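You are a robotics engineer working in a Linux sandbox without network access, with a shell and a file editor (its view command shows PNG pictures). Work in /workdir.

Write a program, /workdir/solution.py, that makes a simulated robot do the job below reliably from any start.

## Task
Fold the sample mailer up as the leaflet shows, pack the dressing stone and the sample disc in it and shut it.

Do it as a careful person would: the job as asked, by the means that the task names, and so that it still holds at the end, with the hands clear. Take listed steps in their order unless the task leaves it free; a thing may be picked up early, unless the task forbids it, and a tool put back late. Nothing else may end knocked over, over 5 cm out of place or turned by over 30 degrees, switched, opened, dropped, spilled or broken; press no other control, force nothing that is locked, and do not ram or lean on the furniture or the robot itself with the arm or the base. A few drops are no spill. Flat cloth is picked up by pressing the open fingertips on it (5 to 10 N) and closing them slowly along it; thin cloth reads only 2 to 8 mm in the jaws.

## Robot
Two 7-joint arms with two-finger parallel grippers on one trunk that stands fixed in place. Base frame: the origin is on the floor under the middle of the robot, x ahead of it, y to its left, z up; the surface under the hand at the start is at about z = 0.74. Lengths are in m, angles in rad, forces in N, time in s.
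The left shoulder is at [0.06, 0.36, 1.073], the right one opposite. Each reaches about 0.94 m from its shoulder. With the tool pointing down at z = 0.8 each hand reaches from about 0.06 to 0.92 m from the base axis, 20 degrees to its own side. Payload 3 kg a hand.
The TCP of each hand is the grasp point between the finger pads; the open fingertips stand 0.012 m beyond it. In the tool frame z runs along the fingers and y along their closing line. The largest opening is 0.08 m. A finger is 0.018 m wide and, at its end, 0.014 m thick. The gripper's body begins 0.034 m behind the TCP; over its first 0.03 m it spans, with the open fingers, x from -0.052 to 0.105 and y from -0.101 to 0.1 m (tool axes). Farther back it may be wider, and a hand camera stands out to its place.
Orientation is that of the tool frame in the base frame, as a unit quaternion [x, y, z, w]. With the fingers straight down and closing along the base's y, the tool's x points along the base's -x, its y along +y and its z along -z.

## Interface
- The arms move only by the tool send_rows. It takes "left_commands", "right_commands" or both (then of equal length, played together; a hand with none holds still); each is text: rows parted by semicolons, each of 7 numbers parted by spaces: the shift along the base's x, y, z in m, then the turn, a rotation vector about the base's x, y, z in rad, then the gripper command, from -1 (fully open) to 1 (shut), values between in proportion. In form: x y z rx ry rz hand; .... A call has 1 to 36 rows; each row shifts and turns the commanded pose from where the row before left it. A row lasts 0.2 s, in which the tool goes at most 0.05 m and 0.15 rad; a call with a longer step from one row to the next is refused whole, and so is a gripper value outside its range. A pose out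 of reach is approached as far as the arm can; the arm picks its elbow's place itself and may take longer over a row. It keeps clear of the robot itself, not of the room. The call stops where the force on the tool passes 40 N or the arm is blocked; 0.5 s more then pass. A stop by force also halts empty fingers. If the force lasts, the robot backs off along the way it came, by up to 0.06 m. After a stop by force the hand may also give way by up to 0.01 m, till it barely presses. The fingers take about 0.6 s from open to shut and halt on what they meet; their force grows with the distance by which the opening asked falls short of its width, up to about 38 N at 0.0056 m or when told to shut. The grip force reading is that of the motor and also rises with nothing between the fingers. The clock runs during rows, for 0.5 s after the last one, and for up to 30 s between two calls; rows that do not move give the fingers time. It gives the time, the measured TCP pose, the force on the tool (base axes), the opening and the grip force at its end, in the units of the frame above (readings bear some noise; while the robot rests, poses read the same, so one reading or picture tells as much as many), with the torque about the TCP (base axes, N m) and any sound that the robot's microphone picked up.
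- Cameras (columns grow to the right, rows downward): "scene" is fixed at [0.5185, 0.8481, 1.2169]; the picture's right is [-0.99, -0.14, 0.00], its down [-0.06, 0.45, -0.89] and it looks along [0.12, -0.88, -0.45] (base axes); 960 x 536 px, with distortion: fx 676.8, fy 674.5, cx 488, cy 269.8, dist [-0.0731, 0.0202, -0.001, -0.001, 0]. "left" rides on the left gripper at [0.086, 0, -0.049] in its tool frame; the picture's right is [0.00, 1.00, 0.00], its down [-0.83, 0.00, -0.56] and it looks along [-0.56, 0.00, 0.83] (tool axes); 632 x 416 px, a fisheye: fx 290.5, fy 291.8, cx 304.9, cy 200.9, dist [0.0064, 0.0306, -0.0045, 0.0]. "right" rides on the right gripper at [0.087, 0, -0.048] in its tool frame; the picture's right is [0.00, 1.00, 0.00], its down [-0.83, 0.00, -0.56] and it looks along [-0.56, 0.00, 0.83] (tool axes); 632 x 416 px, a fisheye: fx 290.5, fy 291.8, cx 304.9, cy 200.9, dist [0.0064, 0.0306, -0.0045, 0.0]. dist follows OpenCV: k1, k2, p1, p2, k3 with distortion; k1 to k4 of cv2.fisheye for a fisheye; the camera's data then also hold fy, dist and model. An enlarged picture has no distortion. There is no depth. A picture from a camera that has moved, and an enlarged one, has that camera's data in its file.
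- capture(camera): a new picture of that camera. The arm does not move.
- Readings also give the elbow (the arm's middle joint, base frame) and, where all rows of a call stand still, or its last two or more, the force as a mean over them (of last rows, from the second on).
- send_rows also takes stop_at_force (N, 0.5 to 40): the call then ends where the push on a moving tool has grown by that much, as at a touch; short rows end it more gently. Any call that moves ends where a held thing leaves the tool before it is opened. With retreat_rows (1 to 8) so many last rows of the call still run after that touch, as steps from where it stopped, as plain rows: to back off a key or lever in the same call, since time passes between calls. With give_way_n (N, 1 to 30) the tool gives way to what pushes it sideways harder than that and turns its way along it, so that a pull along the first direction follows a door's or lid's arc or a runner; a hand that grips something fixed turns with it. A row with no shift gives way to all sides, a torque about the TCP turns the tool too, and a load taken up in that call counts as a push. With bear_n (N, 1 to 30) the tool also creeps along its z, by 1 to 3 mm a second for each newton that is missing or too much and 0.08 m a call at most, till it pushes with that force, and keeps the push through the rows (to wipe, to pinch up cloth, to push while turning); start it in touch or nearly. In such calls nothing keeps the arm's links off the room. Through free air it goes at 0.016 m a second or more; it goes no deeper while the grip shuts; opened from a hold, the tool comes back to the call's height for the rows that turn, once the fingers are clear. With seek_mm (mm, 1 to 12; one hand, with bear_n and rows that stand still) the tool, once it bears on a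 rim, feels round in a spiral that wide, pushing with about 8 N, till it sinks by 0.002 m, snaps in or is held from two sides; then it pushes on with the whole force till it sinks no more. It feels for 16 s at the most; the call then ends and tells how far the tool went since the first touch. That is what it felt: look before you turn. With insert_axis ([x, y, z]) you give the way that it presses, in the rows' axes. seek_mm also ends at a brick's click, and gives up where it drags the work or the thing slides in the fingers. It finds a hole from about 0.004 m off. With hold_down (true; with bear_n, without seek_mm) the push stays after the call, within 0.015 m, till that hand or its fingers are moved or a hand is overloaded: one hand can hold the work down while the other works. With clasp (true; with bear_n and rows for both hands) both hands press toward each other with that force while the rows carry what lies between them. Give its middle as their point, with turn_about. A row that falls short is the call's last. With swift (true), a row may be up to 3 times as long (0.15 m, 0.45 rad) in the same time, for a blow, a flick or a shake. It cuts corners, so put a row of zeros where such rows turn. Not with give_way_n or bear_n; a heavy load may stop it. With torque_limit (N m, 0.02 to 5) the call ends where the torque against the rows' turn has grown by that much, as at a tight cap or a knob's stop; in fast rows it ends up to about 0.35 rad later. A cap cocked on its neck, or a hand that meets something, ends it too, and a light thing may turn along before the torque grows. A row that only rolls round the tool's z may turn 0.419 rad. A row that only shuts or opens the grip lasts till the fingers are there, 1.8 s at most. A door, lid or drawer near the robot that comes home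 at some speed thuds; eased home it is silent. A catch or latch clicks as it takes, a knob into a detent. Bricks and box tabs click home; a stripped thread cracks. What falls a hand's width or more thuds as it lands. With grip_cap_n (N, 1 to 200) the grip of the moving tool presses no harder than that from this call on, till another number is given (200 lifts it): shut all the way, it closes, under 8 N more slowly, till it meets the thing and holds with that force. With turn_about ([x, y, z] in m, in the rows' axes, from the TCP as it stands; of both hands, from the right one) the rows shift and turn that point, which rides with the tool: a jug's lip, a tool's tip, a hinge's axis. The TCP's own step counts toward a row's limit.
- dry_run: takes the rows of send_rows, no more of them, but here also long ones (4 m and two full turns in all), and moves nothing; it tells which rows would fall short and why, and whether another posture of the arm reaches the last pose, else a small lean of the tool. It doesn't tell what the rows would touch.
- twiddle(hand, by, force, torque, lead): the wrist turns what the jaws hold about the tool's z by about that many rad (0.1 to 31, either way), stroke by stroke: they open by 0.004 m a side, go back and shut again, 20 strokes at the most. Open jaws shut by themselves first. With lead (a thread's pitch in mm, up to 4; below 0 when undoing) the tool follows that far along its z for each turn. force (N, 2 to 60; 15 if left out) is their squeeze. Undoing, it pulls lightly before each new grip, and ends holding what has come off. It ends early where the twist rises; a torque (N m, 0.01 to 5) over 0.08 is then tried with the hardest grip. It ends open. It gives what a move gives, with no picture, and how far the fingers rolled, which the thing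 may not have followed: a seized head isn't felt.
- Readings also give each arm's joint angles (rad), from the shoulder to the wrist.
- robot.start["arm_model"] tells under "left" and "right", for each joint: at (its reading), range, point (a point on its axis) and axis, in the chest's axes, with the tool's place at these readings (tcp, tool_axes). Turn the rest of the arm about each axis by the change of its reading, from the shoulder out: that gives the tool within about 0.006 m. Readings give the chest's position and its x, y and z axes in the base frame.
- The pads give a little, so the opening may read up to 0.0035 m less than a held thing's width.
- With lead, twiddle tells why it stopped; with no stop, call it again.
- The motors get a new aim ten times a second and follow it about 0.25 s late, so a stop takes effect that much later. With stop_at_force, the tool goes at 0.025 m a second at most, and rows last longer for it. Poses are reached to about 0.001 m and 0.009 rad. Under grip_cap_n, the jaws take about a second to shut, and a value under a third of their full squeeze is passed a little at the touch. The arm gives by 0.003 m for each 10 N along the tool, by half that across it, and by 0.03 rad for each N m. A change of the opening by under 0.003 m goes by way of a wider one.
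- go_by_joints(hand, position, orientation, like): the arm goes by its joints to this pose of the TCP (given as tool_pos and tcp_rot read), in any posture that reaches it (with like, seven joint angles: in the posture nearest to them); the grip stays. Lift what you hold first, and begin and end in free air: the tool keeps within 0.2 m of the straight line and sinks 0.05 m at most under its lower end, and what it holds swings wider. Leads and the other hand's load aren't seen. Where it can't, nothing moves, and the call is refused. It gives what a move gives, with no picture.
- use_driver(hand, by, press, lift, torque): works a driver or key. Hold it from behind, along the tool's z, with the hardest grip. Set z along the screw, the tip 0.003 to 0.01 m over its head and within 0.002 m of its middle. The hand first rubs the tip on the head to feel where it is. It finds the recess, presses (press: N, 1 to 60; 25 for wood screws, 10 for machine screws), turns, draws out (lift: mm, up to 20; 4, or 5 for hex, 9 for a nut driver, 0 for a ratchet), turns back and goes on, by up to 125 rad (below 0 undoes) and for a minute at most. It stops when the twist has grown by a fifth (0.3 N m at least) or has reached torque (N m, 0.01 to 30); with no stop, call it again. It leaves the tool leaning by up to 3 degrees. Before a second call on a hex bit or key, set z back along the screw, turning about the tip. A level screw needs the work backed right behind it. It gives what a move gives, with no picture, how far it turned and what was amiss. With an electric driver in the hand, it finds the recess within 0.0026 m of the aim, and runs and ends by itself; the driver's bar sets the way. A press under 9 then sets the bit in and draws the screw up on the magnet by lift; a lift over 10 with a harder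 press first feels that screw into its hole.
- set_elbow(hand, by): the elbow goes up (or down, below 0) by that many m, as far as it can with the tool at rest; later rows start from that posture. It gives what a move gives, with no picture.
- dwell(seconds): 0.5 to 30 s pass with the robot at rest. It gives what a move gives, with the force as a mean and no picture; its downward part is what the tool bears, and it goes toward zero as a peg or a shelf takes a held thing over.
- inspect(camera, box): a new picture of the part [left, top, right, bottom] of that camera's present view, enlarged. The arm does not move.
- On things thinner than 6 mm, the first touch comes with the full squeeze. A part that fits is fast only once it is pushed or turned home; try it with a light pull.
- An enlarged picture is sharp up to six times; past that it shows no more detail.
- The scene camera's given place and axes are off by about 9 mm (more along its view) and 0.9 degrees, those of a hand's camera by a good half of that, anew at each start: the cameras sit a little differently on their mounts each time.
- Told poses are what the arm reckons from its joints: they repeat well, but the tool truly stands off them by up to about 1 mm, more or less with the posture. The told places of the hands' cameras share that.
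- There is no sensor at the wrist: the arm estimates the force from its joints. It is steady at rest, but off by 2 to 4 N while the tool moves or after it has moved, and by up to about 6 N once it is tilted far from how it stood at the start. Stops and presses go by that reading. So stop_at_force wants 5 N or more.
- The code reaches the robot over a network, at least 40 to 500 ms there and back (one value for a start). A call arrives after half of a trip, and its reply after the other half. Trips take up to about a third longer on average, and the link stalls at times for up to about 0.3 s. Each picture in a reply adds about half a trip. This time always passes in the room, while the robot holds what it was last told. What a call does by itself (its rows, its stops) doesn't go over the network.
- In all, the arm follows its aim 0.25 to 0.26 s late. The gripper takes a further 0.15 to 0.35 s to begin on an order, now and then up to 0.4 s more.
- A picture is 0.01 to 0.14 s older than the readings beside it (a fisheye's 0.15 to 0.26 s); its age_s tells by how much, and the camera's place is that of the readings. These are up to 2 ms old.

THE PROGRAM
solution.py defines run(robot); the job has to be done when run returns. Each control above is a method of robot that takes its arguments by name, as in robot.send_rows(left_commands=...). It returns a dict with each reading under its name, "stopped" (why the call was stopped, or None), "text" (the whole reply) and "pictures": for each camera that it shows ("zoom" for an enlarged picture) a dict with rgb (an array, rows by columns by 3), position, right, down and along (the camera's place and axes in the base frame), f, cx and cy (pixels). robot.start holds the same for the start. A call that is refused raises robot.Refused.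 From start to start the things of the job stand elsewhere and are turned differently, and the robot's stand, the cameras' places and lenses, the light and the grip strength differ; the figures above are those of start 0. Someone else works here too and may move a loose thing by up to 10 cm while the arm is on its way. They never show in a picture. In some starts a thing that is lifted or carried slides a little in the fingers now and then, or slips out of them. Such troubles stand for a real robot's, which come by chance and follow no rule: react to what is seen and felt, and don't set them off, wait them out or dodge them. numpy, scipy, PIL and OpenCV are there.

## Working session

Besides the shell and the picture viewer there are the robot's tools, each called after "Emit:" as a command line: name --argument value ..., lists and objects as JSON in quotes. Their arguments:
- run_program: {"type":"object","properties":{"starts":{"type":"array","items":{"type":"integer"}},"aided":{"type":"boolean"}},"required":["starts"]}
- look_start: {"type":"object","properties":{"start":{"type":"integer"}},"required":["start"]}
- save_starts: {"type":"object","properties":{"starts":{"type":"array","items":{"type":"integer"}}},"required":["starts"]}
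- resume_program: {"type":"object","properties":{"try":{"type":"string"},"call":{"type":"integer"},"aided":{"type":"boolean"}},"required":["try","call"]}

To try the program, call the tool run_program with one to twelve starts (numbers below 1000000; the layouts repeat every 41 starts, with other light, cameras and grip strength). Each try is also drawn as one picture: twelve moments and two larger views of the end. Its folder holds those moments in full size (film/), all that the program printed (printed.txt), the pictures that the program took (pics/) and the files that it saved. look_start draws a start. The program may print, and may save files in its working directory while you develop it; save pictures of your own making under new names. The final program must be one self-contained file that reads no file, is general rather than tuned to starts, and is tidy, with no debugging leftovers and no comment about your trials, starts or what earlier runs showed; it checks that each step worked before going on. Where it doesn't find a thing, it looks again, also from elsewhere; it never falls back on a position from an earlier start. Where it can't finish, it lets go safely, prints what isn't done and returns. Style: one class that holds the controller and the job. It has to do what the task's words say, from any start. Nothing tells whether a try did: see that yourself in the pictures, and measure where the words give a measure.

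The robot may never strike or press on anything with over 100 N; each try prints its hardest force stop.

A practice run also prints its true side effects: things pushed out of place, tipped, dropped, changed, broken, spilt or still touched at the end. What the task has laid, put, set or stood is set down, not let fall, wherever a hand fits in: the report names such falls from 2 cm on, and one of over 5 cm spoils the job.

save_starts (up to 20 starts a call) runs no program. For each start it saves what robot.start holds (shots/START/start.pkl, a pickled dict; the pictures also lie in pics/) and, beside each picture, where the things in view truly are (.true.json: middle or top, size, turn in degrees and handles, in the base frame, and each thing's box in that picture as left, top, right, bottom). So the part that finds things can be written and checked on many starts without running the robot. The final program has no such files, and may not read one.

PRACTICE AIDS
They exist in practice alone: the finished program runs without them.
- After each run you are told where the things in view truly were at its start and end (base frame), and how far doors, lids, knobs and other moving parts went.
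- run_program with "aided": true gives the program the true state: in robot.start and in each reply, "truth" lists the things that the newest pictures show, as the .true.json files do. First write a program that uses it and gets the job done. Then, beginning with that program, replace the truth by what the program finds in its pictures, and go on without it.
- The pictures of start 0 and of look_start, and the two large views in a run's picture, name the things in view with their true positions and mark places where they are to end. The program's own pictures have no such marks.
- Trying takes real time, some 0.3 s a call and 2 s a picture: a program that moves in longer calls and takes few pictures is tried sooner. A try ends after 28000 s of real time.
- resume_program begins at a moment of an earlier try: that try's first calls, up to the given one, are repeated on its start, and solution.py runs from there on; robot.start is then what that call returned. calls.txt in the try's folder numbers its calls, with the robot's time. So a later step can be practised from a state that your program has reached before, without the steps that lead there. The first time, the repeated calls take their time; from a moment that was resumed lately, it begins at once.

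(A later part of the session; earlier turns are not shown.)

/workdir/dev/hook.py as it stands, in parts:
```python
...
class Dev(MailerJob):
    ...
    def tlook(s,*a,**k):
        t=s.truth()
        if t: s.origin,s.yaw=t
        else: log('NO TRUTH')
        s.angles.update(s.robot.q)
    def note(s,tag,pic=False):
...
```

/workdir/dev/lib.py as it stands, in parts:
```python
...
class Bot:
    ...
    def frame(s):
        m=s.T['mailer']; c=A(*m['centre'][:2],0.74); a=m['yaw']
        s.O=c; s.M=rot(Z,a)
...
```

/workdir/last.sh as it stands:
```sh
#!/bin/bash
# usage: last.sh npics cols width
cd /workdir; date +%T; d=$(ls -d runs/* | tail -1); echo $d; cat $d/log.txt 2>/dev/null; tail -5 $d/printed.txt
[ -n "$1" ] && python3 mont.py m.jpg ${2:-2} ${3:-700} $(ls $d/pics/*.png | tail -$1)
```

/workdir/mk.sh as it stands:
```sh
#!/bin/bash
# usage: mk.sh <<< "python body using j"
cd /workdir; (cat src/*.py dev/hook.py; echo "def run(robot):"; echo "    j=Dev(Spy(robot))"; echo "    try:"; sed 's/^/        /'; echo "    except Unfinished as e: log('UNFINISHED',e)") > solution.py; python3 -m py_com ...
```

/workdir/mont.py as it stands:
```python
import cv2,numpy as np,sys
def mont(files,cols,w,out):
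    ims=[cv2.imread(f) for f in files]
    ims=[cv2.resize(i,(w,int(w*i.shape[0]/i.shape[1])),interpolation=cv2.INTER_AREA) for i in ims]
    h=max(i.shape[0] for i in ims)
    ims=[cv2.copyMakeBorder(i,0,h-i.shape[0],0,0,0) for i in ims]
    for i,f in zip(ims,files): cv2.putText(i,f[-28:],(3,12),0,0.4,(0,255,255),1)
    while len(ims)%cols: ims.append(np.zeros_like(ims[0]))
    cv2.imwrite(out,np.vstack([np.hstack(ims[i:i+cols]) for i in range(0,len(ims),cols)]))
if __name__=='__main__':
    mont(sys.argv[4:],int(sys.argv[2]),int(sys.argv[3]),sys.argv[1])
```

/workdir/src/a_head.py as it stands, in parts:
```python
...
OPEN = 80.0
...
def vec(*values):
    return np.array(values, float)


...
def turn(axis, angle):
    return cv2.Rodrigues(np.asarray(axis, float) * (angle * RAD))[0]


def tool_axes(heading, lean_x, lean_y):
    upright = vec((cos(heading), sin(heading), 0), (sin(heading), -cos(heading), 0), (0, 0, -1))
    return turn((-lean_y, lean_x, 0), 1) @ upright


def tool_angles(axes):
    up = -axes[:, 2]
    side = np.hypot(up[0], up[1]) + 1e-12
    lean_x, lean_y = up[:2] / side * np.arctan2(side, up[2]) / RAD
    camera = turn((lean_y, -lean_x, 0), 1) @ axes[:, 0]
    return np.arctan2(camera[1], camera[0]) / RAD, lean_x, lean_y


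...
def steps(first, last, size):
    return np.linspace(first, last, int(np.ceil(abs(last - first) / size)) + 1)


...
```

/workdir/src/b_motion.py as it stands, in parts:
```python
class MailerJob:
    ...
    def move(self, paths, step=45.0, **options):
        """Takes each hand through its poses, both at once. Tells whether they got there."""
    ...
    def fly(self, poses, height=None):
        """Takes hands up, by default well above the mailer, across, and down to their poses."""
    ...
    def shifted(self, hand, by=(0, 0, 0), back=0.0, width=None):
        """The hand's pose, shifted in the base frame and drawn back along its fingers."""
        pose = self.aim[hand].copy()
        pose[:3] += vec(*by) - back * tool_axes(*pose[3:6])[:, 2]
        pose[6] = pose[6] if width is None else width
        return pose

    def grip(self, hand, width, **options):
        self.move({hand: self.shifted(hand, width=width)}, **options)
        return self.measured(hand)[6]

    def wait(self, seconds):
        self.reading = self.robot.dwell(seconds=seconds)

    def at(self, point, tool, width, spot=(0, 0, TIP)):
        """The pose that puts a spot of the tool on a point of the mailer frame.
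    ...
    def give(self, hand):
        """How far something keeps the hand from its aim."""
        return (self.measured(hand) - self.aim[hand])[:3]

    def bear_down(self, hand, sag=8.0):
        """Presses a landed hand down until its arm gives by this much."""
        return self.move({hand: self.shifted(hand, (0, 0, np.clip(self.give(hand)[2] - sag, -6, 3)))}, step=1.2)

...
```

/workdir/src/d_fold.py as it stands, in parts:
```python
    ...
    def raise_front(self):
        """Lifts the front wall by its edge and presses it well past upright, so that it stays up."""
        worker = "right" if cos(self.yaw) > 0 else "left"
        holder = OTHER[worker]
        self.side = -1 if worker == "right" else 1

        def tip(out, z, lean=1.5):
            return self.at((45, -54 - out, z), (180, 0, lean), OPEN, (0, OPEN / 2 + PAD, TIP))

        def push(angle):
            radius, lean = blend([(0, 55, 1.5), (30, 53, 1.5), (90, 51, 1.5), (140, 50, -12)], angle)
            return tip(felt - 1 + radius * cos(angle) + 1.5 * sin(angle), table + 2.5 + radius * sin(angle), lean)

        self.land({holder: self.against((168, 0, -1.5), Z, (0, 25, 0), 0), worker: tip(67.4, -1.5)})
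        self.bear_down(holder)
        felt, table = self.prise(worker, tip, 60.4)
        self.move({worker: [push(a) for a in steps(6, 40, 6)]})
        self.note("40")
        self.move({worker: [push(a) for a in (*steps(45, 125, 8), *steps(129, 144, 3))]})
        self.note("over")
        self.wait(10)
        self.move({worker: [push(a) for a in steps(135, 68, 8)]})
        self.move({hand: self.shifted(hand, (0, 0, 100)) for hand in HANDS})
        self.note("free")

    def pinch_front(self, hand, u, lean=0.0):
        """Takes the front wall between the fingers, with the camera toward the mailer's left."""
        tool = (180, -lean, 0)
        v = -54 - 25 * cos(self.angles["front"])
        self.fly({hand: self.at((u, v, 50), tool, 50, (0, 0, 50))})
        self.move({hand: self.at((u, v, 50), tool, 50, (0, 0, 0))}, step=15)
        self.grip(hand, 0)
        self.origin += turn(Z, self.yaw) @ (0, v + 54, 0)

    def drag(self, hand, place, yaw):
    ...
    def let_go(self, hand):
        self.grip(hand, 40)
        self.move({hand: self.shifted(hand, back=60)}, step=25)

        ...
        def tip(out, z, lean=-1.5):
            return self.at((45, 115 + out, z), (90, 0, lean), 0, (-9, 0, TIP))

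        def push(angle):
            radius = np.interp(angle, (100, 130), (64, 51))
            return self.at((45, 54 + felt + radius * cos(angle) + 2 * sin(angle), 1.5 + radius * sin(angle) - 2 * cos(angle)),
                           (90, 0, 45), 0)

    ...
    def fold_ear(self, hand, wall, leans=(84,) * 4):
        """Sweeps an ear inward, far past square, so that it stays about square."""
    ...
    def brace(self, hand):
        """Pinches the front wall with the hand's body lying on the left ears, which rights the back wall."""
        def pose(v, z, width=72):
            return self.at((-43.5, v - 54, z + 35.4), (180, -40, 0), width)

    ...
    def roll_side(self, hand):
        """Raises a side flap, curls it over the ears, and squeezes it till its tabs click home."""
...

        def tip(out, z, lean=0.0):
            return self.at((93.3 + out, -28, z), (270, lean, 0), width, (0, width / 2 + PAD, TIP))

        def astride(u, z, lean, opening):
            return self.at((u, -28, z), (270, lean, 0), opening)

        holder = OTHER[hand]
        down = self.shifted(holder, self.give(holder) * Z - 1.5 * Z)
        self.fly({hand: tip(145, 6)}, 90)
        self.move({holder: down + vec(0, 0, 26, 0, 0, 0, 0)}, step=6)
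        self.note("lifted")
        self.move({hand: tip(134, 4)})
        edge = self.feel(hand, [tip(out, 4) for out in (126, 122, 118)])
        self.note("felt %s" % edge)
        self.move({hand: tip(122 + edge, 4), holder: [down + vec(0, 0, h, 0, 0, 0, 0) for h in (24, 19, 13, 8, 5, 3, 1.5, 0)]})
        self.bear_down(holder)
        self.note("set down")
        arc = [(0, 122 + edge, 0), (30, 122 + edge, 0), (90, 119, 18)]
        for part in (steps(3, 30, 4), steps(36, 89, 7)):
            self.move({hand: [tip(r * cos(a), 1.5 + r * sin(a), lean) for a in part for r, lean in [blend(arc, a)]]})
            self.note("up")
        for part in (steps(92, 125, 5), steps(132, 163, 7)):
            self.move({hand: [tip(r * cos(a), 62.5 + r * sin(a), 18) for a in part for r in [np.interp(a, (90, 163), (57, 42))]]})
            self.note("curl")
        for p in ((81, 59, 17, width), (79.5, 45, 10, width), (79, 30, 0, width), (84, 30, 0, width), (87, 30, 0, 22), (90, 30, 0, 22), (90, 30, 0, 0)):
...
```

```bash
cd /workdir && cat runs/035_start16/log.txt; echo; cat runs/034_start16/log.txt; tail -12 solution.py; sed -n 1,80p dev/model.py
```

```text
#3 on ear t=218 front=90 back=60 lid=-9 Lfe=96 Lbe=94 d=[ 0.  -0.3] 0.2 tilt0 |l e=[ 0.1 -0.2  2.4] F=[ 0 -3  4] |r e=[0.  0.  7.1] F=[ 2 -2 15] rw=2.7
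#4 drawn t=220 front=89 back=78 lid~-9 Lfe=96 Lbe=93 d=[-0.1 -0.3] 0.3 tilt0 |l e=[-1.4  1.4  2.3] F=[0 2 5] |r e=[ 0.  -0.4  7. ] F=[ 3 -2 15] rw=2.7
#6 braced t=224 front=90 back=78 lid~-9 Lfe=96 Lbe=93 d=[-0.3 -0.1] 0.2 tilt0 |l e=[-1.2 -0.1  8. ] F=[ 1 -6 22] lw=2.7 |r e=[-0.2  0.4  6.9] F=[ 2 -1 15] rw=2.7
#12 swapped t=229 front=90 back=78 lid~-9 Lfe=96 Lbe=93 d=[0.  0.2] 0.1 tilt0 |l e=[-1.1  0.2  7.9] F=[-2 -6 24] lw=2.7

#3 lifted t=285 front=77 back=74 Rfe=97 Rbe~94 d=[ 1.3 -0.1] -0.5 tilt13 lw=2.7
#5 felt 3.3092363395151794 t=288 front=78 back=74 Rfe=97 Rbe~94 d=[-2.4  0.5] -0.4 tilt12 |l e=[-1.9 -0.3  0. ] F=[-7 -2  0] lw=2.7 |r e=[ 3.3  0.8 -0.5] F=[ 9  0 -2]
#7 set down t=292 front=91 back=74 Rfe=97 Rbe~94 Ro=3 Rt=5 Ri=4 d=[-1.3 -2. ] -0.2 tilt0 |l e=[-1.3  0.1  7.5] F=[-6 -4 16] lw=2.7 |r e=[1.9 0.5 0. ] F=[ 7  0 -1]
#8 up t=294 front=91 back=74 Rfe=97 Rbe=94 Ro=21 Rt=12 Ri=11 d=[-0.8 -1.9] -0.3 tilt0 |l e=[-1.   0.2  7.4] F=[-5 -4 17] lw=2.7
#9 up t=296 front=90 back=74 Rfe=97 Rbe=94 Ro=72 Rt=22 Ri=14 d=[-0.8 -1.4] -0.3 tilt0 |l e=[-1.   0.3  7.5] F=[-4 -4 17] lw=2.7 |r e=[-0.5 -0.1  0.9] F=[ 5 -1 -2]
#10 curl t=298 front=90 back=74 Rfe=97 Rbe=94 Ro=91 Rt=23 Ri=14 d=[-0.5 -1.4] -0.2 tilt0 |l e=[-0.8  0.3  7.5] F=[-4 -5 19] lw=2.7
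#11 curl t=300 front=90 back=74 Rfe=97 Rbe=94 Ro=87 Rt=70 Ri=13 d=[-0.4 -1.4] -0.2 tilt0 |l e=[-0.7  0.3  7.5] F=[-3 -4 18] lw=2.7
#12 down t=301 front=90 back=74 Rfe=97 Rbe=96 Ro=87 Rt=71 Ri=24 d=[-0.4 -1.3] -0.2 tilt0 |l e=[-0.6  0.3  7.5] F=[-4 -3 16] lw=2.7
#13 down t=302 front=90 back=74 Rfe=97 Rbe=89 Ro=87 Rt=59 Ri=70 d=[-0.4 -1.2] -0.2 tilt0 |l e=[-0.5  0.3  7.4] F=[-4 -4 16] lw=2.7
#14 down t=304 front=90 back=74 Rfe=97 Rbe=89 Ro=88 Rt=52 Ri=94 d=[-0.1 -1.2] -0.2 tilt0 |l e=[-0.2  0.1  7.5] F=[-4 -2 15] lw=2.7
#15 down t=305 front=90 back=74 Rfe=96 Rbe=89 Ro=89 Rt=50 Ri=98 d=[ 1.2 -1.3] -0.3 tilt0 |l e=[0.7 0.3 7.2] F=[-1 -3 18] lw=2.7
#16 down t=306 front=90 back=74 Rfe=93 Rbe=89 Ro=89 Rt=46 Ri=110 d=[ 1.9 -1. ] -0.2 tilt0 |l e=[1.6 0.5 7.2] F=[ 2 -3 19] lw=2.7 rw=23.5
#17 down t=307 front=90 back=75 Rfe=93 Rbe=89 Ro=89 Rt=45 Ri=111 d=[ 2.5 -1.2] -0.3 tilt0 |l e=[2.1 0.4 7.1] F=[ 3 -2 15] lw=2.7 |r e=[-4.5 -0.4  0.5] F=[-9 -1  0] rw=24.1
#18 down t=308 front=90 back=75 Rfe=92 Rbe=90 Ro=90 Rt=47 Ri=119 d=[ 2.7 -1.1] -0.1 tilt0 |l e=[2.3 0.4 7.1] F=[ 3 -3 18] lw=2.7 rw=16.7
#21 side free t=313 front=90 back=76 Rfe=91 Rbe=88 Ro=51 Rt=36 Ri=66 d=[ 2.7 -1.1] -0.2 tilt0 |l e=[2.4 0.5 7.1] F=[ 4 -4 18] lw=2.7
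            P=(s.origin+(0,0,TABLE+70))/1000; u=proj(s.scam,P); k=s.scam['f']*0.3/np.linalg.norm(P-s.scam['position'])
            s.robot.inspect(camera='scene',box=[int(max(0,u[0]-k)),int(max(0,u[1]-k*.56)),int(min(960,u[0]+k)),int(min(536,u[1]+k*.56))])
PICS=True
def titems(j): j.items={k:vec(*(1000*np.array(j.robot.T[n]['centre'][:2])),j.robot.T[n]['yaw']) for k,n in(('stone','dressing stone'),('disc','disc')) if n in j.robot.T}
def run(robot):
    j=Dev(Spy(robot))
    try:
        j.robot.capture(camera='scene'); j.tlook(); j.side=1; j.aim['right'][2]-=7.2; j.aim['right'][6]=0
        j.brace('left'); j.bear_down('right',0); j.bear_down('right',0); j.let_go('right'); j.note('swapped'); j.quiet=[('front ear',-1),('back ear',-1)]
        if j.robot.q['back']<80: return
        j.fold_ear('right','back'); j.fold_ear('right','front'); j.note('ready'); j.roll_side('right'); j.robot.capture(camera='right')
    except Unfinished as e: log('UNFINISHED',e)
import sys; sys.path.insert(0,'dev')
from lib import *
from scipy.spatial import ConvexHull
def blank():
    P={}
    def add(name,parent,at,out,pts): P[name]=(parent,A(*at,1.5),np.cross(A(*out,0),Z),np.array(pts,float))
    def sym(half): return half+[(-u,v) for u,v in half[::-1]]
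    add('base',None,(0,0),(1,0),sym([(93.3,-54),(93.3,54)]))
    add('front','base',(0,-54),(0,-1),sym([(90,-114.4),(90,-54)]))
    add('back','base',(0,54),(0,1),sym([(90,54),(90,115)]))
    add('lid','back',(0,115),(0,1),sym([(83,115),(83,219.6)]))
    add('tuck','lid',(0,219.6),(0,1),sym([(79.5,219.6),(79.5,254),(77,264),(69.5,271.5),(59.5,274)]))
    for s in(1,-1):
        m=lambda pts:[(s*u,v) for u,v in pts][::s]
        for w,f in(('front',-1),('back',1)):
            add((w+' ear',s),w,(s*90,0),(s,0),m([(90+d,f*(54+a)) for d,a in[(0,2.5),(49.3,6.5),(49.3,43),(24,57),(0,58.5)]][::f]))
        add(('outer',s),'base',(s*93.3,0),(s,0),m([(93.3,-55),(154.3,-55),(154.3,55),(93.3,55)]))
        add(('top',s),('outer',s),(s*154.3,0),(s,0),m([(154.3,-51),(161.1,-51),(161.1,51),(154.3,51)]))
        add(('inner',s),('top',s),(s*161.1,0),(s,0),m([(161.1,-51),(220.5,-48),(220.5,48),(161.1,51)]))
        add(('wing',s),'lid',(s*82,0),(s,0),m([(82+d,115+a) for a,d in[(3.5,0),(4.5,9),(9,19),(16,28),(26,38),(36,46),(47,53),(82,53),(99,3),(99,0)]]))
    return P
PAN=blank()
def place(q):
    T={None:(np.eye(3),np.zeros(3))}
    for n,(par,at,ax,_) in PAN.items():
        R,t=T[par]; r=rot(ax,q.get(n,0)); T[n]=(R@r,t+R@(at-r@at))
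    return T
def samples(poly,st=4):
    pts=[a+(b-a)*t for a,b in zip(poly,np.roll(poly,-1,0)) for t in np.linspace(0,1,int(np.linalg.norm(b-a)/2.5)+2)]
    lo,hi=poly.min(0),poly.max(0)
    pts+=[A(u,v) for u in np.arange(lo[0],hi[0],st) for v in np.arange(lo[1],hi[1],st) if cv2.pointPolygonTest(poly.astype('f4'),(u,v),False)>0]
    return np.c_[np.array(pts),np.full(len(pts),1.5)]
SM={n:samples(p[3]) for n,p in PAN.items()}
def cloud(q,names=None,skip=()):
    T=place(q); return np.vstack([SM[n]@T[n][0].T+T[n][1] for n in (names or PAN) if n not in skip])
def hull(v):
    v=np.array([(x,y,12-h) for x,y,h in v],float); e=np.unique(np.round(ConvexHull(v).equations,5),axis=0); return v,e
def prism(xh,y0,y1): return hull([(x,y,h) for x,h in xh for y in(y0,y1)])
PAD=prism([(-5,0),(5,0),(9,4),(-9,4),(9,18),(-9,18)],0,13.5)
FIN=hull([(x,y,h) for x in(-10,10) for y,h in[(3,18),(14,18),(25,35),(25,46),(3,46)]])
cyl=lambda r,h0,h1,x0=0:hull([(x0+r*np.cos(a),r*np.sin(a),h) for a in np.arange(12)*np.pi/6 for h in(h0,h1)])
BODY=[prism([(-15,46),(15,46),(-25,60),(25,60),(-31,75),(31,75),(-31,112),(31,112)],-100,100),prism([(-54,57),(0,57),(0,97),(-54,97)],-15,15),
 prism([(100,61),(113,83),(92,97),(78,75)],-22,22),prism([(92,97),(85,86),(30,115),(30,130)],-15,15),cyl(45,112,300),prism([(-70,140),(0,140),(0,200),(-70,200)],-30,30)]
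def sdf(e,P): return (P@e[:,:3].T+e[:,3]).max(1)
def clear(p,R,o,P,pad=(1,-1)):
    "clearance of points P from the hand with TCP p; pad: which pads count"
    Q=(P-p)@R; Q=Q[np.abs(Q[:,1])<135]
    if not len(Q): return 40
    c=[sdf(e,Q).min() for v,e in BODY]
    for f in(1,-1):
        F=Q*A(1,f,1)-A(0,o/2,0); c.append(sdf(FIN[1],F).min())
        if f in pad: c.append(sdf(PAD[1],F).min())
    return min(c)
def verts(p,R,o):
    return [v@R.T+p for v in [v for v,e in BODY]+[(v+A(0,o/2,0))*A(1,f,1) for v in(FIN[0],PAD[0]) for f in(1,-1)]]
def skin(p,R,o):
    out=[]
    for v in verts(p,R,o):
        for s in ConvexHull(v).simplices:
            for i in range(3):
                a,b=v[s[i]],v[s[i-1]]; out+=[a+(b-a)*t for t in np.linspace(0,1,int(np.linalg.norm(b-a)/15)+2)]
    return np.unique(np.round(out),axis=0)
def touching(P,n,R,o,f):
    "TCP so that pad f rests on the plane through P with normal n, its middle over P"
    v=(PAD[0]-A(0,6.75,5))*A(1,f,1); return P+n*(-(v@R.T@n)).max()-R@A(0,f*(o/2+6.75),5)
def draw(q,hands,views=((0,90),(0,0),(90,0)),k=1.0,size=420):
    out=[]
    for az,el in views:
        V=rot(X,el)@rot(Z,-az); im=np.full((size,size,3),255,'u1'); T=place(q); items=[]
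        for n,pn in PAN.items(): items.append((np.c_[pn[3],np.full(len(pn[3]),1.5)]@T[n][0].T+T[n][1],(30,110,200)))
        for i,h in enumerate(hands): items+=[(v,((200,60,0),(0,140,0))[i%2]) for v in verts(*h)]
        for v,c in items:
            w=v@V.T; xy=np.c_[size/2+k*w[:,0],size*(0.5 if el>60 else 0.85)-k*w[:,2]].astype('i4'); cv2.polylines(im,[cv2.convexHull(xy)],True,c,1,cv2.LINE_AA)
        out.append(im)
    return np.hstack(out)
```

```bash
cd /workdir && python3 - <<'E'
import re
s=open('src/d_fold.py').read()
a=s.index('        def pose(v, z, width=72):'); b=s.index('        self.grip(hand, 0)\n        self.bear_down(hand)\n        self.note("braced"')
s=s[:a]+'''        tool = tool_angles(turn(X, -3.5) @ tool_axes(180, -40, 0))

        def pose(v, z):
            return self.at((-43.5, v - 52.5, z + 35.4), tool, OPEN)

        self.fly({hand: pose(33, 50)})
        self.move({hand: [pose(33, z) for z in (30, 19, 13, 10, 8, 6.5, 5, 3.5)]})
        self.note("on ear")
        for v, z in ((22, 3.5), (11, 2.5), (0, 1)):
            self.move({hand: pose(v, z)}, step=3)
            self.note("drawn")
'''+s[b:]
open('src/d_fold.py','w').write(s)
E
./mk.sh <<'E'
j.robot.capture(camera='scene'); j.tlook(); j.side=1; j.aim['right'][2]-=7.2; j.aim['right'][6]=0
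j.brace('left'); j.bear_down('right',0); j.bear_down('right',0); j.let_go('right'); j.note('swapped'); j.quiet=[('front ear',-1),('back ear',-1)]
if j.robot.q['back']<82: return
j.fold_ear('right','back',(88,)*4); j.fold_ear('right','front'); j.note('ready',True)
E
```

```text
(no output)
```

Emit:
resume_program --try "032_start16" --call 94 --aided true

```text
start 16: the program ran to its end; ended at 274 s after 31 calls; force stops 0; side effects: sample box front is still touched; picture: runs/036_start16/film.png
truly, at the start (base frame, m): sample mailer middle [0.529, 0.054, 0.741], turned -108.0 degrees; dressing stone middle [0.575, -0.263, 0.748], turned 28.0 degrees; sample mailer inside top [0.533, 0.053, 0.743], turned -108.0 degrees; sample disc middle [0.755, 0.285, 0.748], turned 93.0 degrees; sample mailer right inner wall middle [0.471, -0.128, 0.741], turned to 0.0 degrees (shut 90.0, open 0.0); sample mailer right wall top middle [0.481, -0.096, 0.741], turned to 0.0 degrees (shut 90.0, open 0.0); sample mailer left front ear middle [0.485, 0.188, 0.741], turned to -0.0 degrees (shut 90.0, open 0.0); sample mailer right outer wall middle [0.492, -0.064, 0.741], turned to -0.0 degrees (shut 90.0, open 0.0); sample mailer right back ear middle [0.574, -0.079, 0.741], turned to 0.0 degrees (shut 90.0, open 0.0); sample mailer left wall top middle [0.577, 0.205, 0.741], turned to 0.0 degrees (shut 90.0, open 0.0); sample mailer left inner wall middle [0.588, 0.236, 0.741], turned to 0.0 degrees (shut 90.0, open 0.0); sample mailer left outer wall middle [0.567, 0.172, 0.741], turned to -0.0 degrees (shut 90.0, open 0.0); sample mailer right front ear middle [0.416, -0.029, 0.741], turned to -0.0 degrees (shut 90.0, open 0.0); sample mailer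 right lid wing middle [0.658, -0.096, 0.741], turned to 0.0 degrees (shut 90.0, open 0.0); sample mailer front wall middle [0.449, 0.08, 0.741], turned to 0.0 degrees (shut 90.0, open 0.0); sample mailer left back ear middle [0.643, 0.137, 0.741], turned to 0.0 degrees (shut 90.0, open 0.0)
truly, at the end (base frame, m): sample mailer middle [0.563, 0.001, 0.741], turned -90.0 degrees; dressing stone middle [0.46, -0.45, 0.748], turned 45.0 degrees; sample mailer inside top [0.567, 0.001, 0.743], turned -90.0 degrees; sample mailer left front ear middle [0.534, 0.089, 0.77], turned to 95.9 degrees (shut 90.0, open 0.0); sample mailer front wall middle [0.51, 0.001, 0.772], turned to 92.6 degrees (shut 90.0, open 0.0); sample mailer right front ear middle [0.534, -0.085, 0.77], turned to 100.2 degrees (shut 90.0, open 0.0); sample mailer left outer wall middle [0.563, 0.125, 0.742], turned to 0.3 degrees (shut 90.0, open 0.0); sample mailer left back ear middle [0.605, 0.096, 0.777], turned to 78.9 degrees (shut 90.0, open 0.0); sample mailer right back ear middle [0.605, -0.091, 0.777], turned to 85.0 degrees (shut 90.0, open 0.0); sample mailer right lid wing middle [0.661, -0.103, 0.846], turned to 0.7 degrees (shut 90.0, open 0.0); sample mailer right outer wall middle [0.563, -0.123, 0.742], turned to 0.0 degrees (shut 90.0, open 0.0); sample mailer left wall top middle [0.563, 0.159, 0.742], turned to 0.0 degrees (shut 90.0, open 0.0); sample mailer back wall middle [0.627, 0.001, 0.77], turned to 70.0 degrees (shut 90.0, open 0.0); sample mailer right wall top middle [0.563, -0.157, 0.742], turned to -0.3 degrees (shut 90.0, open 0.0); sample mailer right inner wall middle [0.563, -0.19, 0.742], turned to 0.4 degrees (shut 90.0, open 0.0); sample mailer left inner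 wall middle [0.563, 0.192, 0.742], turned to -0.0 degrees (shut 90.0, open 0.0)
truly, parts that move: sample mailer right inner wall turns from 90 (shut) to 0 (open) degrees: 0 at the start, 0 to 0.4 on the way, 0.4 at the end; sample mailer right wall top turns from 90 (shut) to 0 (open) degrees: 0 at the start, -0.3 to 0 on the way, -0.3 at the end; sample mailer left front ear turns from 90 (shut) to 0 (open) degrees: -0 at the start, -0 to 96 on the way, 95.9 at the end; sample mailer right outer wall turns from 90 (shut) to 0 (open) degrees: -0 at the start, -0 to 0.2 on the way, 0 at the end; sample mailer right back ear turns from 90 (shut) to 0 (open) degrees: 0 at the start, -0.9 to 144.9 on the way, 85 at the end; sample mailer left wall top turns from 90 (shut) to 0 (open) degrees: 0 at the start, 0 to 0 on the way, 0 at the end; sample mailer left inner wall turns from 90 (shut) to 0 (open) degrees: 0 at the start, 0 to 0 on the way, -0 at the end; sample mailer left outer wall turns from 90 (shut) to 0 (open) degrees: -0 at the start, -0 to 0.3 on the way, 0.3 at the end
```

```bash
cd /workdir && ./last.sh 2 2 700
```

```text
17:35:00
runs/036_start16
#3 on ear t=218 front=90 back=60 lid=-9 Lfe=96 Lbe=94 d=[-0.1 -0.3] 0.2 tilt0 |r e=[0.  0.  7.1] F=[ 2 -2 16] rw=2.7
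#4 drawn t=219 front=90 back=70 lid=-9 Lfe=96 Lbe=94 d=[-0.1 -0.3] 0.2 tilt0 |r e=[0.  0.  7.1] F=[ 2 -1 15] rw=2.7
#5 drawn t=221 front=90 back=80 lid=-9 Lfe=96 Lbe=94 d=[-0.1 -0.3] 0.2 tilt0 |l e=[-0.5  0.6  1.9] F=[ 1 -2  5] |r e=[0.  0.  7.1] F=[ 3 -1 15] rw=2.7
#6 drawn t=222 front=90 back=91 lid=-9 Lfe=96 Lbe=94 d=[-0.1 -0.2] 0.2 tilt0 |r e=[0.  0.  7.1] F=[ 1 -1 14] rw=2.7
#8 braced t=225 front=92 back=88 lid=-9 Lfe=96 Lbe=92 d=[0.5 0.6] -0.4 tilt0 |l e=[-0.5 -0.4  6.8] F=[ 0 -6 21] lw=2.7 |r e=[0.1 1.7 6.9] F=[ 0  4 14] rw=2.7
#14 swapped t=230 front=93 back=88 lid=-9 Lfe=96 Lbe=91 d=[0.7 0.5] -0.5 tilt0 |l e=[-0.4  0.5  6.8] F=[ 1 -4 21] lw=2.7
#16 at ear t=235 front=92 back=88 lid=-7 Rw=9 d=[-7.7  7. ] 4.8 tilt0 |l e=[-3.6  2.8  6.5] F=[-4 -2 19] lw=3.4 |r e=[4.6 1.6 2.2] F=[13  0  3]
#17 ear t=239 front=93 back=86 lid=-6 Rbe=85 d=[-3.   2.7] 1.1 tilt0 |l e=[-2.3  1.2  6.2] F=[-4 -3 17] lw=2.7
#18 ear t=241 front=93 back=81 lid=-7 Rbe=128 d=[-2.9  2.8] 1.0 tilt0 |l e=[-2.2  1.3  6.2] F=[-3 -2 16] lw=2.7
#19 ear t=243 front=93 back=70 lid=-7 Rbe=145 d=[-2.7  2.8] 1.0 tilt0 |l e=[-2.2  1.3  6.1] F=[-2 -3 18] lw=2.7
#22 ear free t=254 front=93 back=70 lid=-7 Rbe=85 d=[-2.1  2.2] 0.6 tilt0 |l e=[-2.   1.2  5.8] F=[-2 -2 17] lw=2.7
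#24 at ear t=257 front=93 back=70 lid=-7 Rbe=85 d=[-1.9  2.2] 0.5 tilt0 |l e=[-1.9  1.2  5.7] F=[-3 -3 16] lw=2.7
#25 ear t=260 front=93 back=70 lid=-7 Rfe=87 Rbe=85 d=[-2.   2.6] 0.8 tilt0 |l e=[-1.8  1.4  5.7] F=[-1 -2 16] lw=2.7 |r e=[ 0.9 -0.7  0.4] F=[ 5 -1 -2]
#26 ear t=262 front=93 back=70 lid=-7 Rfe=145 Rbe=85 d=[-1.8  2.1] 0.4 tilt0 |l e=[-1.8  1.3  5.7] F=[-1 -3 18] lw=2.7
#27 ear t=264 front=93 back=70 lid=-7 Rfe=167 Rbe=85 d=[-1.4  1.7] 0.1 tilt0 |l e=[-1.8  1.1  5.5] F=[-2 -2 19] lw=2.7
#30 ear free t=274 front=93 back=70 lid~-7 Rfe=100 Rbe=85 d=[-1.  2.] 0.3 tilt0 |l e=[-1.5  1.2  5.4] F=[-2  0 14] lw=2.7
#30 ready t=274 front=93 back=70 lid~-7 Rfe=100 Rbe=85 d=[-1.  2.] 0.3 tilt0 |l e=[-1.5  1.2  5.4] F=[-2  0 14] lw=2.7
```

```bash
cd /workdir && python3 - <<'E'
s=open('src/d_fold.py').read()
s=s.replace('''        down = self.shifted(holder, self.give(holder) * Z - 1.5 * Z)
        self.fly({hand: tip(145, 6)}, 90)
        self.move({holder: down + vec(0, 0, 26, 0, 0, 0, 0)}, step=6)
''','''        tilts = [self.swung(holder, (-93, 0, 0), -Y, angle) for angle in steps(0, 4.2, 0.7)]
        self.fly({hand: tip(145, 6)}, 90)
        self.move({holder: tilts})
''').replace('''holder: [down + vec(0, 0, h, 0, 0, 0, 0) for h in (24, 19, 13, 8, 5, 3, 1.5, 0)]})
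        self.bear_down(holder)
''','''holder: tilts[::-1]})
''')
open('src/d_fold.py','w').write(s)
s=open('src/b_motion.py').read()
s=s.replace('''    def grip(self''','''    def swung(self, hand, pivot, axis, angle):
        """The hand's pose, turned about a line of the mailer frame."""
        to_base = turn(Z, self.yaw)
        pivot = self.origin + to_base @ (vec(*pivot) * (self.side, 1, 1))
        swing = turn(to_base @ (axis * (1, self.side, self.side)), angle)
        pose = self.aim[hand]
        return vec(*(pivot + swing @ (pose[:3] - pivot)), *tool_angles(swing @ tool_axes(*pose[3:6])), pose[6])

    def grip(self''')
open('src/b_motion.py','w').write(s)
E
./mk.sh <<'E'
j.robot.capture(camera='scene'); j.tlook(); j.aim['left'][2]-=4.8; j.aim['left'][6]=0
j.side=-1; j.note('start')
j.brace('right'); j.bear_down('left',0); j.bear_down('left',0); j.let_go('left'); j.note('swapped'); j.quiet=[('front ear',1),('back ear',1)]
if j.robot.q['back']<82: return
j.tlook()
j.roll_side('left'); j.robot.capture(camera='left')
E
```

```text
(no output)
```

Emit:
resume_program --try "033_start16" --call 123 --aided true

```text
start 16: the program ran to its end; ended at 297 s after 14 calls; force stops 0; side effects: sample box front is still touched; picture: runs/037_start16/film.png
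truly, at the start (base frame, m): sample mailer middle [0.529, 0.054, 0.741], turned -108.0 degrees; dressing stone middle [0.575, -0.263, 0.748], turned 28.0 degrees; sample mailer inside top [0.533, 0.053, 0.743], turned -108.0 degrees; sample disc middle [0.755, 0.285, 0.748], turned 93.0 degrees; sample mailer right inner wall middle [0.471, -0.128, 0.741], turned to 0.0 degrees (shut 90.0, open 0.0); sample mailer right wall top middle [0.481, -0.096, 0.741], turned to 0.0 degrees (shut 90.0, open 0.0); sample mailer left front ear middle [0.485, 0.188, 0.741], turned to -0.0 degrees (shut 90.0, open 0.0); sample mailer right outer wall middle [0.492, -0.064, 0.741], turned to -0.0 degrees (shut 90.0, open 0.0); sample mailer right back ear middle [0.574, -0.079, 0.741], turned to 0.0 degrees (shut 90.0, open 0.0); sample mailer left wall top middle [0.577, 0.205, 0.741], turned to 0.0 degrees (shut 90.0, open 0.0); sample mailer left inner wall middle [0.588, 0.236, 0.741], turned to 0.0 degrees (shut 90.0, open 0.0); sample mailer left outer wall middle [0.567, 0.172, 0.741], turned to -0.0 degrees (shut 90.0, open 0.0); sample mailer right front ear middle [0.416, -0.029, 0.741], turned to -0.0 degrees (shut 90.0, open 0.0); sample mailer right lid wing middle [0.658, -0.096, 0.741], turned to 0.0 degrees (shut 90.0, open 0.0); sample mailer front wall middle [0.449, 0.08, 0.741], turned to 0.0 degrees (shut 90.0, open 0.0); sample mailer left back ear middle [0.643, 0.137, 0.741], turned to 0.0 degrees (shut 90.0, open 0.0)
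truly, at the end (base frame, m): sample mailer middle [0.564, 0.0, 0.741], turned -91.0 degrees; dressing stone middle [0.46, -0.45, 0.748], turned 45.0 degrees; sample disc middle [0.46, 0.45, 0.748], turned 48.0 degrees; sample mailer right front ear middle [0.533, -0.087, 0.77], turned to 96.8 degrees (shut 90.0, open 0.0); sample mailer front wall middle [0.511, 0.001, 0.772], turned to 92.6 degrees (shut 90.0, open 0.0); sample mailer left front ear middle [0.536, 0.088, 0.77], turned to 95.9 degrees (shut 90.0, open 0.0); sample mailer right outer wall middle [0.562, -0.124, 0.742], turned to 0.3 degrees (shut 90.0, open 0.0); sample mailer right back ear middle [0.6, -0.096, 0.775], turned to 75.9 degrees (shut 90.0, open 0.0); sample mailer left back ear middle [0.602, 0.088, 0.775], turned to 94.1 degrees (shut 90.0, open 0.0); sample mailer left outer wall middle [0.565, 0.124, 0.742], turned to 0.6 degrees (shut 90.0, open 0.0); sample mailer back wall middle [0.624, -0.001, 0.771], turned to 77.3 degrees (shut 90.0, open 0.0); sample mailer left wall top middle [0.565, 0.158, 0.742], turned to -0.0 degrees (shut 90.0, open 0.0); sample mailer left lid wing middle [0.655, 0.103, 0.849], turned to 0.0 degrees (shut 90.0, open 0.0); sample mailer left inner wall middle [0.566, 0.191, 0.742], turned to -0.0 degrees (shut 90.0, open 0.0); sample mailer right inner wall middle [0.561, -0.191, 0.742], turned to 0.2 degrees (shut 90.0, open 0.0); sample mailer lid middle [0.654, -0.001, 0.848], turned to -13.0 degrees (shut 90.0, open 0.0)
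truly, parts that move: sample mailer right inner wall turns from 90 (shut) to 0 (open) degrees: 0 at the start, 0 to 0.2 on the way, 0.2 at the end; sample mailer right wall top turns from 90 (shut) to 0 (open) degrees: 0 at the start, -0.3 to 0 on the way, -0.3 at the end; sample mailer left front ear turns from 90 (shut) to 0 (open) degrees: -0 at the start, -0 to 95.9 on the way, 95.9 at the end; sample mailer right outer wall turns from 90 (shut) to 0 (open) degrees: -0 at the start, -0 to 0.3 on the way, 0.3 at the end; sample mailer right back ear turns from 90 (shut) to 0 (open) degrees: 0 at the start, 0 to 94.5 on the way, 75.9 at the end; sample mailer left wall top turns from 90 (shut) to 0 (open) degrees: 0 at the start, 0 to 0 on the way, -0 at the end; sample mailer left inner wall turns from 90 (shut) to 0 (open) degrees: 0 at the start, 0 to 0 on the way, -0 at the end; sample mailer left outer wall turns from 90 (shut) to 0 (open) degrees: -0 at the start, -0 to 0.7 on the way, 0.6 at the end
```

```bash
cd /workdir && ./last.sh 3 2 700
```

```text
17:39:30
runs/037_start16
#1 start t=279 front=90 back=78 Rfe=97 Rbe=94 Lfe=96 Lbe=94 d=[0. 0.] 0.0 tilt0 |l e=[0.  0.  4.8] F=[-2 -3 11] lw=2.7
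#3 on ear t=284 front=90 back=68 lid=-14 Rfe=97 Rbe=94 Lfe=96 Lbe=94 d=[ 0.3 -1.2] -0.0 tilt0 |l e=[0.4 0.  4.7] F=[-2 -3 12] lw=2.7 |r e=[-0.1  0.2  1.7] F=[ 3 -2  4]
#4 drawn t=285 front=90 back=75 lid=-14 Rfe=97 Rbe=91 Lfe=96 Lbe=94 d=[ 0.3 -1.2] -0.1 tilt0 |l e=[0.4 0.  4.7] F=[-1 -3 11] lw=2.7
#5 drawn t=287 front=90 back=78 lid=-13 Rfe=97 Rbe=81 Lfe=96 Lbe=94 d=[ 0.4 -1.3] -0.0 tilt0 |l e=[0.4 0.1 4.7] F=[ 0 -3 13] lw=2.7
#6 drawn t=288 front=90 back=79 lid~-13 Rfe=97 Rbe=76 Lfe=96 Lbe=94 d=[ 0.4 -1.2] -0.1 tilt0 |l e=[0.5 0.1 4.7] F=[-1 -2 11] lw=2.7
#8 braced t=291 front=92 back=77 lid~-13 Rfe=97 Rbe=76 Lfe=96 Lbe=94 d=[-0.1 -0.5] 0.3 tilt0 |l e=[-0.1  1.9  4.7] F=[ 1  3 10] lw=3.1 |r e=[-0.4 -1.2  6. ] F=[ 2 -6 14] rw=2.7
#14 swapped t=297 front=93 back=77 lid~-13 Rfe=97 Rbe=76 Lfe=96 Lbe=94 d=[0.2 0.5] -0.1 tilt0 |r e=[-0.3  0.1  6.1] F=[ 5 -4 14] rw=2.7
```

```bash
cd /workdir && grep -h -E "over|141|lid back|free| 100 " runs/029_start16/log.txt runs/030_start16/log.txt runs/028_start16/log.txt runs/020_start16/log.txt; grep -l -E "front=1[3-9][0-9]|front wall.: 1[3-9]" runs/*/log.txt; ls runs; sed -n 1,40p runs/018_start*/log.txt | cut -c1-220
```

```text
#12 over t=62 front=139 Rfe=-4 Lfe=-4 d=[-0.1 10.6] -3.2 tilt0 |l e=[ 0.7 -0.2  3.8] F=[ 3 -5  8] |r e=[-1.   1.1  8. ] F=[ 1  8 22]
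#15 free t=76 front=83 d=[0.1 8.9] -2.7 tilt0
#35 100 t=116 front=82 back=6 lid=47 tuck=-2 d=[  29.9 -140.4] 19.2 tilt5
#38 141 t=119 front=82 back=2 lid=35 d=[  44.2 -193.1] 21.5 tilt1
#42 lid back t=131 front=83 back=2 lid=36 d=[  23.  -179.2] 16.7 tilt3
#46 free t=143 front=83 lid=30 d=[  22.8 -181.2] 16.6 tilt0
#21 100 t=116 front=83 back=92 lid=57 d=[-0.7 -8.8] 2.2 tilt0 |l e=[-1.2 -1.8  8. ] F=[ 1 -2 18] |r e=[0.9 0.6 2.4] F=[6 5 4]
#24 141 t=119 front=70 back=137 lid=31 Rbe=-2 Lbe=-2 d=[-0.7 -8.7] 2.2 tilt0 |l e=[-1.3 -1.8  8. ] F=[ 1 -2 18] |r e=[0.1 1.7 3.4] F=[2 5 7]
#28 lid back t=131 front=68 back=137 lid=-53 tuck=-2 Rbe=-4 Lbe=-4 d=[ -0.6 -10.7] 2.4 tilt0 |r e=[0.  0.3 3.2] F=[2 6 5]
#32 free t=143 front=68 back=78 lid=-9 d=[ -3.4 -31.3] -3.2 tilt0
#14 over t=60 front=7 d=[-5.6 23.1] 3.0 tilt0
#17 free t=75 front=7 d=[-5.8 23. ] 3.0 tilt0
#37 100 t=108 front=7 d=[-0.5 -1.9] 0.5 tilt0 |l e=[-0.3 -0.2  7.8] F=[ 1 -3 22]
#40 141 t=111 front=7 d=[-0.5 -1.7] 0.5 tilt0 |l e=[-0.3 -0.2  7.8] F=[ 1 -2 21]
#44 lid back t=123 front=7 d=[ 0.9 -2.1] 0.3 tilt0
#48 free t=136 front=7 d=[ 0.8 -2. ] 0.3 tilt0
runs/020_start39/log.txt
runs/023_start16/log.txt
runs/029_start16/log.txt
004_start19
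005_start24
006_start24
007_start24
008_start24
009_start24
010_start24
011_start24
012_start24
013_start24
014_start24
015_start39
016_start39
017_start39
018_start39
019_start39
020_start39
021_start16
022_start16
023_start16
024_start16
025_start16
026_start16
027_start16
028_start16
029_start16
030_start16
031_start16
032_start16
033_start16
034_start16
035_start16
036_start16
037_start16
s t=31.5 fw=42 M=[0. 0. 1.] -4.0 0 |l err=[0. 0. 0.] F=[-1.2  4.6 13.1] |r err=[0. 0. 0.] F=[ 1.2 -0.1 -1.9]
hold t=37.7 fw=42 M=[0. 0. 2.] -4.0 0 |l err=[-1.7 -0.6  4.7] F=[-7.   3.4 23.4] |r err=[-0.2  0.2  0.2] F=[ 0.5 -0.5 -0.1]
a90 t=42.8 fw=89 M=[0. 0. 1.] -4.0 0 |r err=[ 0.2 -0.8  2. ] F=[-0.9 -4.5  2.5]
a139 t=45.1 fw=136 lfe=-1 rfe=-1 M=[0. 0. 1.] -4.0 0 |r err=[ 0.3 -0.7  3.5] F=[ 1.1 -2.8  4.6]
dw t=60.9 fw=137 lfe=-3 rfe=-3 M=[0. 0. 1.] -4.0 0 |r err=[ 0.4 -0.4  3. ] F=[ 1.7 -2.5  3. ]
rel t=63.1 fw=81 lfe=-1 rfe=-1 M=[0. 0. 2.] -4.0 0
dw t=68.8 fw=81 lfe=-1 rfe=-1 M=[0. 0. 2.] -4.0 0
a139 t=71.2 fw=137 lfe=-2 rfe=-2 M=[1. 0. 1.] -4.0 0 |r err=[-0.  -0.9  1.7] F=[ 0.4 -4.8  3.5]
dw t=101.8 fw=138 lfe=-4 rfe=-4 M=[1. 0. 1.] -4.0 0 |r err=[ 0.1 -0.7  1.3] F=[ 1.6 -3.8  2.5]
rel t=104.2 fw=82 lfe=-1 rfe=-1 M=[1. 0. 2.] -4.0 0
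dw t=109.8 fw=82 lfe=-1 rfe=-1 M=[1. 0. 2.] -4.0 0
a139 t=112.2 fw=137 lfe=-2 rfe=-2 M=[1. 0. 1.] -4.0 0 |r err=[-0.2 -0.6  1.9] F=[ 0.9 -3.9  3.2]
dw t=142.8 fw=138 lfe=-4 rfe=-4 M=[1. 0. 1.] -4.0 0 |r err=[-0.2 -0.5  1.7] F=[ 1.4 -2.9  1.8]
rel t=145.1 fw=82 lfe=-1 rfe=-1 M=[1. 0. 2.] -4.0 0
dw t=150.8 fw=82 lfe=-1 rfe=-1 M=[1. 0. 2.] -4.0 0
dw t=166.5 fw=82 lfe=-1 rfe=-1 M=[1. 0. 2.] -4.0 0
dw t=197.2 fw=82 lfe=-1 rfe=-1 M=[1. 0. 2.] -4.0 0
in t=201.0 fw=82 lfe=-1 rfe=-1 M=[1. 0. 2.] -4.0 0
rev75 t=202.5 fw=74 lfe=-1 rfe=-1 M=[1. 0. 2.] -4.0 0
rel t=203.8 fw=74 lfe=-1 rfe=-1 M=[1. 0. 2.] -4.0 0
rev65 t=205.7 fw=65 lfe=-1 rfe=-1 M=[1. 0. 1.] -4.0 0
rel t=207.3 fw=66 lfe=-1 rfe=-1 M=[1. 0. 2.] -4.0 0
rev55 t=209.2 fw=55 lfe=-1 rfe=-1 M=[1. 0. 1.] -4.0 0
rel t=210.9 fw=66 lfe=-1 rfe=-1 M=[1. 0. 2.] -4.0 0
rev45 t=213.0 fw=45 lfe=-1 rfe=-1 M=[1. 0. 1.] -4.0 0
rel t=214.7 fw=66 lfe=-1 rfe=-1 M=[1. 0. 2.] -4.0 0
dw t=225.4 fw=66 lfe=-1 rfe=-1 M=[1. 0. 2.] -4.0 0grep: runs/020_start16/log.txt: No such file or directory
```

```bash
cd /workdir && python3 - <<'E'
s=open('src/d_fold.py').read()
s=s.replace("(140, 50, -12)], angle)","(140, 50, -6), (170, 48, 0)], angle)")
s=s.replace('''        self.note("over")
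        self.wait(10)
        self.move({worker: [push(a) for a in steps(135, 68, 8)]})''','''        self.note("over")
        for goal in (148, 152, 156, 160, 164):
            self.move({worker: [push(a) for a in steps(goal - 3, goal, 1)]})
            self.wait(1)
            self.note("over %d" % goal)
            if self.give(worker)[2] > 9:
                break
        self.wait(8)
        self.note("held", True)
        self.move({worker: [push(a) for a in steps(145, 68, 8)]})''')
open('src/d_fold.py','w').write(s)
E
./mk.sh <<'E'
j.robot.capture(camera='scene'); j.tlook(); j.raise_front()
E
```

```text
(no output)
```

Emit:
resume_program --try "026_start16" --call 15 --aided true

```text
start 16: the program ran to its end; ended at 87 s after 27 calls; force stops 0; side effects: none; picture: runs/038_start16/film.png
truly, at the start (base frame, m): sample mailer middle [0.529, 0.054, 0.741], turned -108.0 degrees; dressing stone middle [0.575, -0.263, 0.748], turned 28.0 degrees; sample mailer inside top [0.533, 0.053, 0.743], turned -108.0 degrees; sample disc middle [0.755, 0.285, 0.748], turned 93.0 degrees; sample mailer right inner wall middle [0.471, -0.128, 0.741], turned to 0.0 degrees (shut 90.0, open 0.0); sample mailer right wall top middle [0.481, -0.096, 0.741], turned to 0.0 degrees (shut 90.0, open 0.0); sample mailer left front ear middle [0.485, 0.188, 0.741], turned to -0.0 degrees (shut 90.0, open 0.0); sample mailer right outer wall middle [0.492, -0.064, 0.741], turned to -0.0 degrees (shut 90.0, open 0.0); sample mailer right back ear middle [0.574, -0.079, 0.741], turned to 0.0 degrees (shut 90.0, open 0.0); sample mailer left wall top middle [0.577, 0.205, 0.741], turned to 0.0 degrees (shut 90.0, open 0.0); sample mailer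 left inner wall middle [0.588, 0.236, 0.741], turned to 0.0 degrees (shut 90.0, open 0.0); sample mailer left outer wall middle [0.567, 0.172, 0.741], turned to -0.0 degrees (shut 90.0, open 0.0); sample mailer right front ear middle [0.416, -0.029, 0.741], turned to -0.0 degrees (shut 90.0, open 0.0); sample mailer right lid wing middle [0.658, -0.096, 0.741], turned to 0.0 degrees (shut 90.0, open 0.0); sample mailer front wall middle [0.449, 0.08, 0.741], turned to 0.0 degrees (shut 90.0, open 0.0); sample mailer left back ear middle [0.643, 0.137, 0.741], turned to 0.0 degrees (shut 90.0, open 0.0)
truly, at the end (base frame, m): sample mailer middle [0.583, -0.016, 0.742], turned -180.0 degrees; dressing stone middle [0.46, -0.45, 0.748], turned 45.0 degrees; sample mailer inside top [0.583, -0.02, 0.743], turned -180.0 degrees; sample disc middle [0.46, 0.45, 0.748], turned 48.0 degrees; sample mailer right wall top middle [0.426, -0.016, 0.742], turned to -0.6 degrees (shut 90.0, open 0.0); sample mailer right inner wall middle [0.392, -0.016, 0.742], turned to 0.6 degrees (shut 90.0, open 0.0); sample mailer right outer wall middle [0.459, -0.016, 0.742], turned to 0.0 degrees (shut 90.0, open 0.0); sample mailer right front ear middle [0.474, 0.049, 0.772], turned to -33.9 degrees (shut 90.0, open 0.0); sample mailer right back ear middle [0.47, -0.099, 0.742], turned to 0.3 degrees (shut 90.0, open 0.0); sample mailer front wall middle [0.583, 0.036, 0.772], turned to 94.2 degrees (shut 90.0, open 0.0); sample mailer right lid wing middle [0.479, -0.184, 0.742], turned to 0.3 degrees (shut 90.0, open 0.0); sample mailer left front ear middle [0.693, 0.05, 0.772], turned to -33.9 degrees (shut 90.0, open 0.0); sample mailer back wall middle [0.584, -0.1, 0.742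], turned to -0.0 degrees (shut 90.0, open 0.0); sample mailer lid middle [0.584, -0.183, 0.742], turned to 0.3 degrees (shut 90.0, open 0.0); sample mailer left outer wall middle [0.707, -0.015, 0.742], turned to 0.0 degrees (shut 90.0, open 0.0); sample mailer left wall top middle [0.741, -0.015, 0.742], turned to 0.2 degrees (shut 90.0, open 0.0)
truly, parts that move: sample mailer right inner wall turns from 90 (shut) to 0 (open) degrees: 0 at the start, 0 to 3.6 on the way, 0.6 at the end; sample mailer right wall top turns from 90 (shut) to 0 (open) degrees: 0 at the start, -0.7 to 3 on the way, -0.6 at the end; sample mailer left front ear turns from 90 (shut) to 0 (open) degrees: -0 at the start, -63 to 0.5 on the way, -33.9 at the end; sample mailer right outer wall turns from 90 (shut) to 0 (open) degrees: -0 at the start, -2.9 to -0 on the way, 0 at the end; sample mailer right back ear turns from 90 (shut) to 0 (open) degrees: 0 at the start, 0 to 0.3 on the way, 0.3 at the end; sample mailer left wall top turns from 90 (shut) to 0 (open) degrees: 0 at the start, 0 to 0.2 on the way, 0.2 at the end; sample mailer left inner wall turns from 90 (shut) to 0 (open) degrees: 0 at the start, 0 to 0.1 on the way, 0.1 at the end; sample mailer left outer wall turns from 90 (shut) to 0 (open) degrees: -0 at the start, -0.1 to 0.7 on the way, 0 at the end
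```

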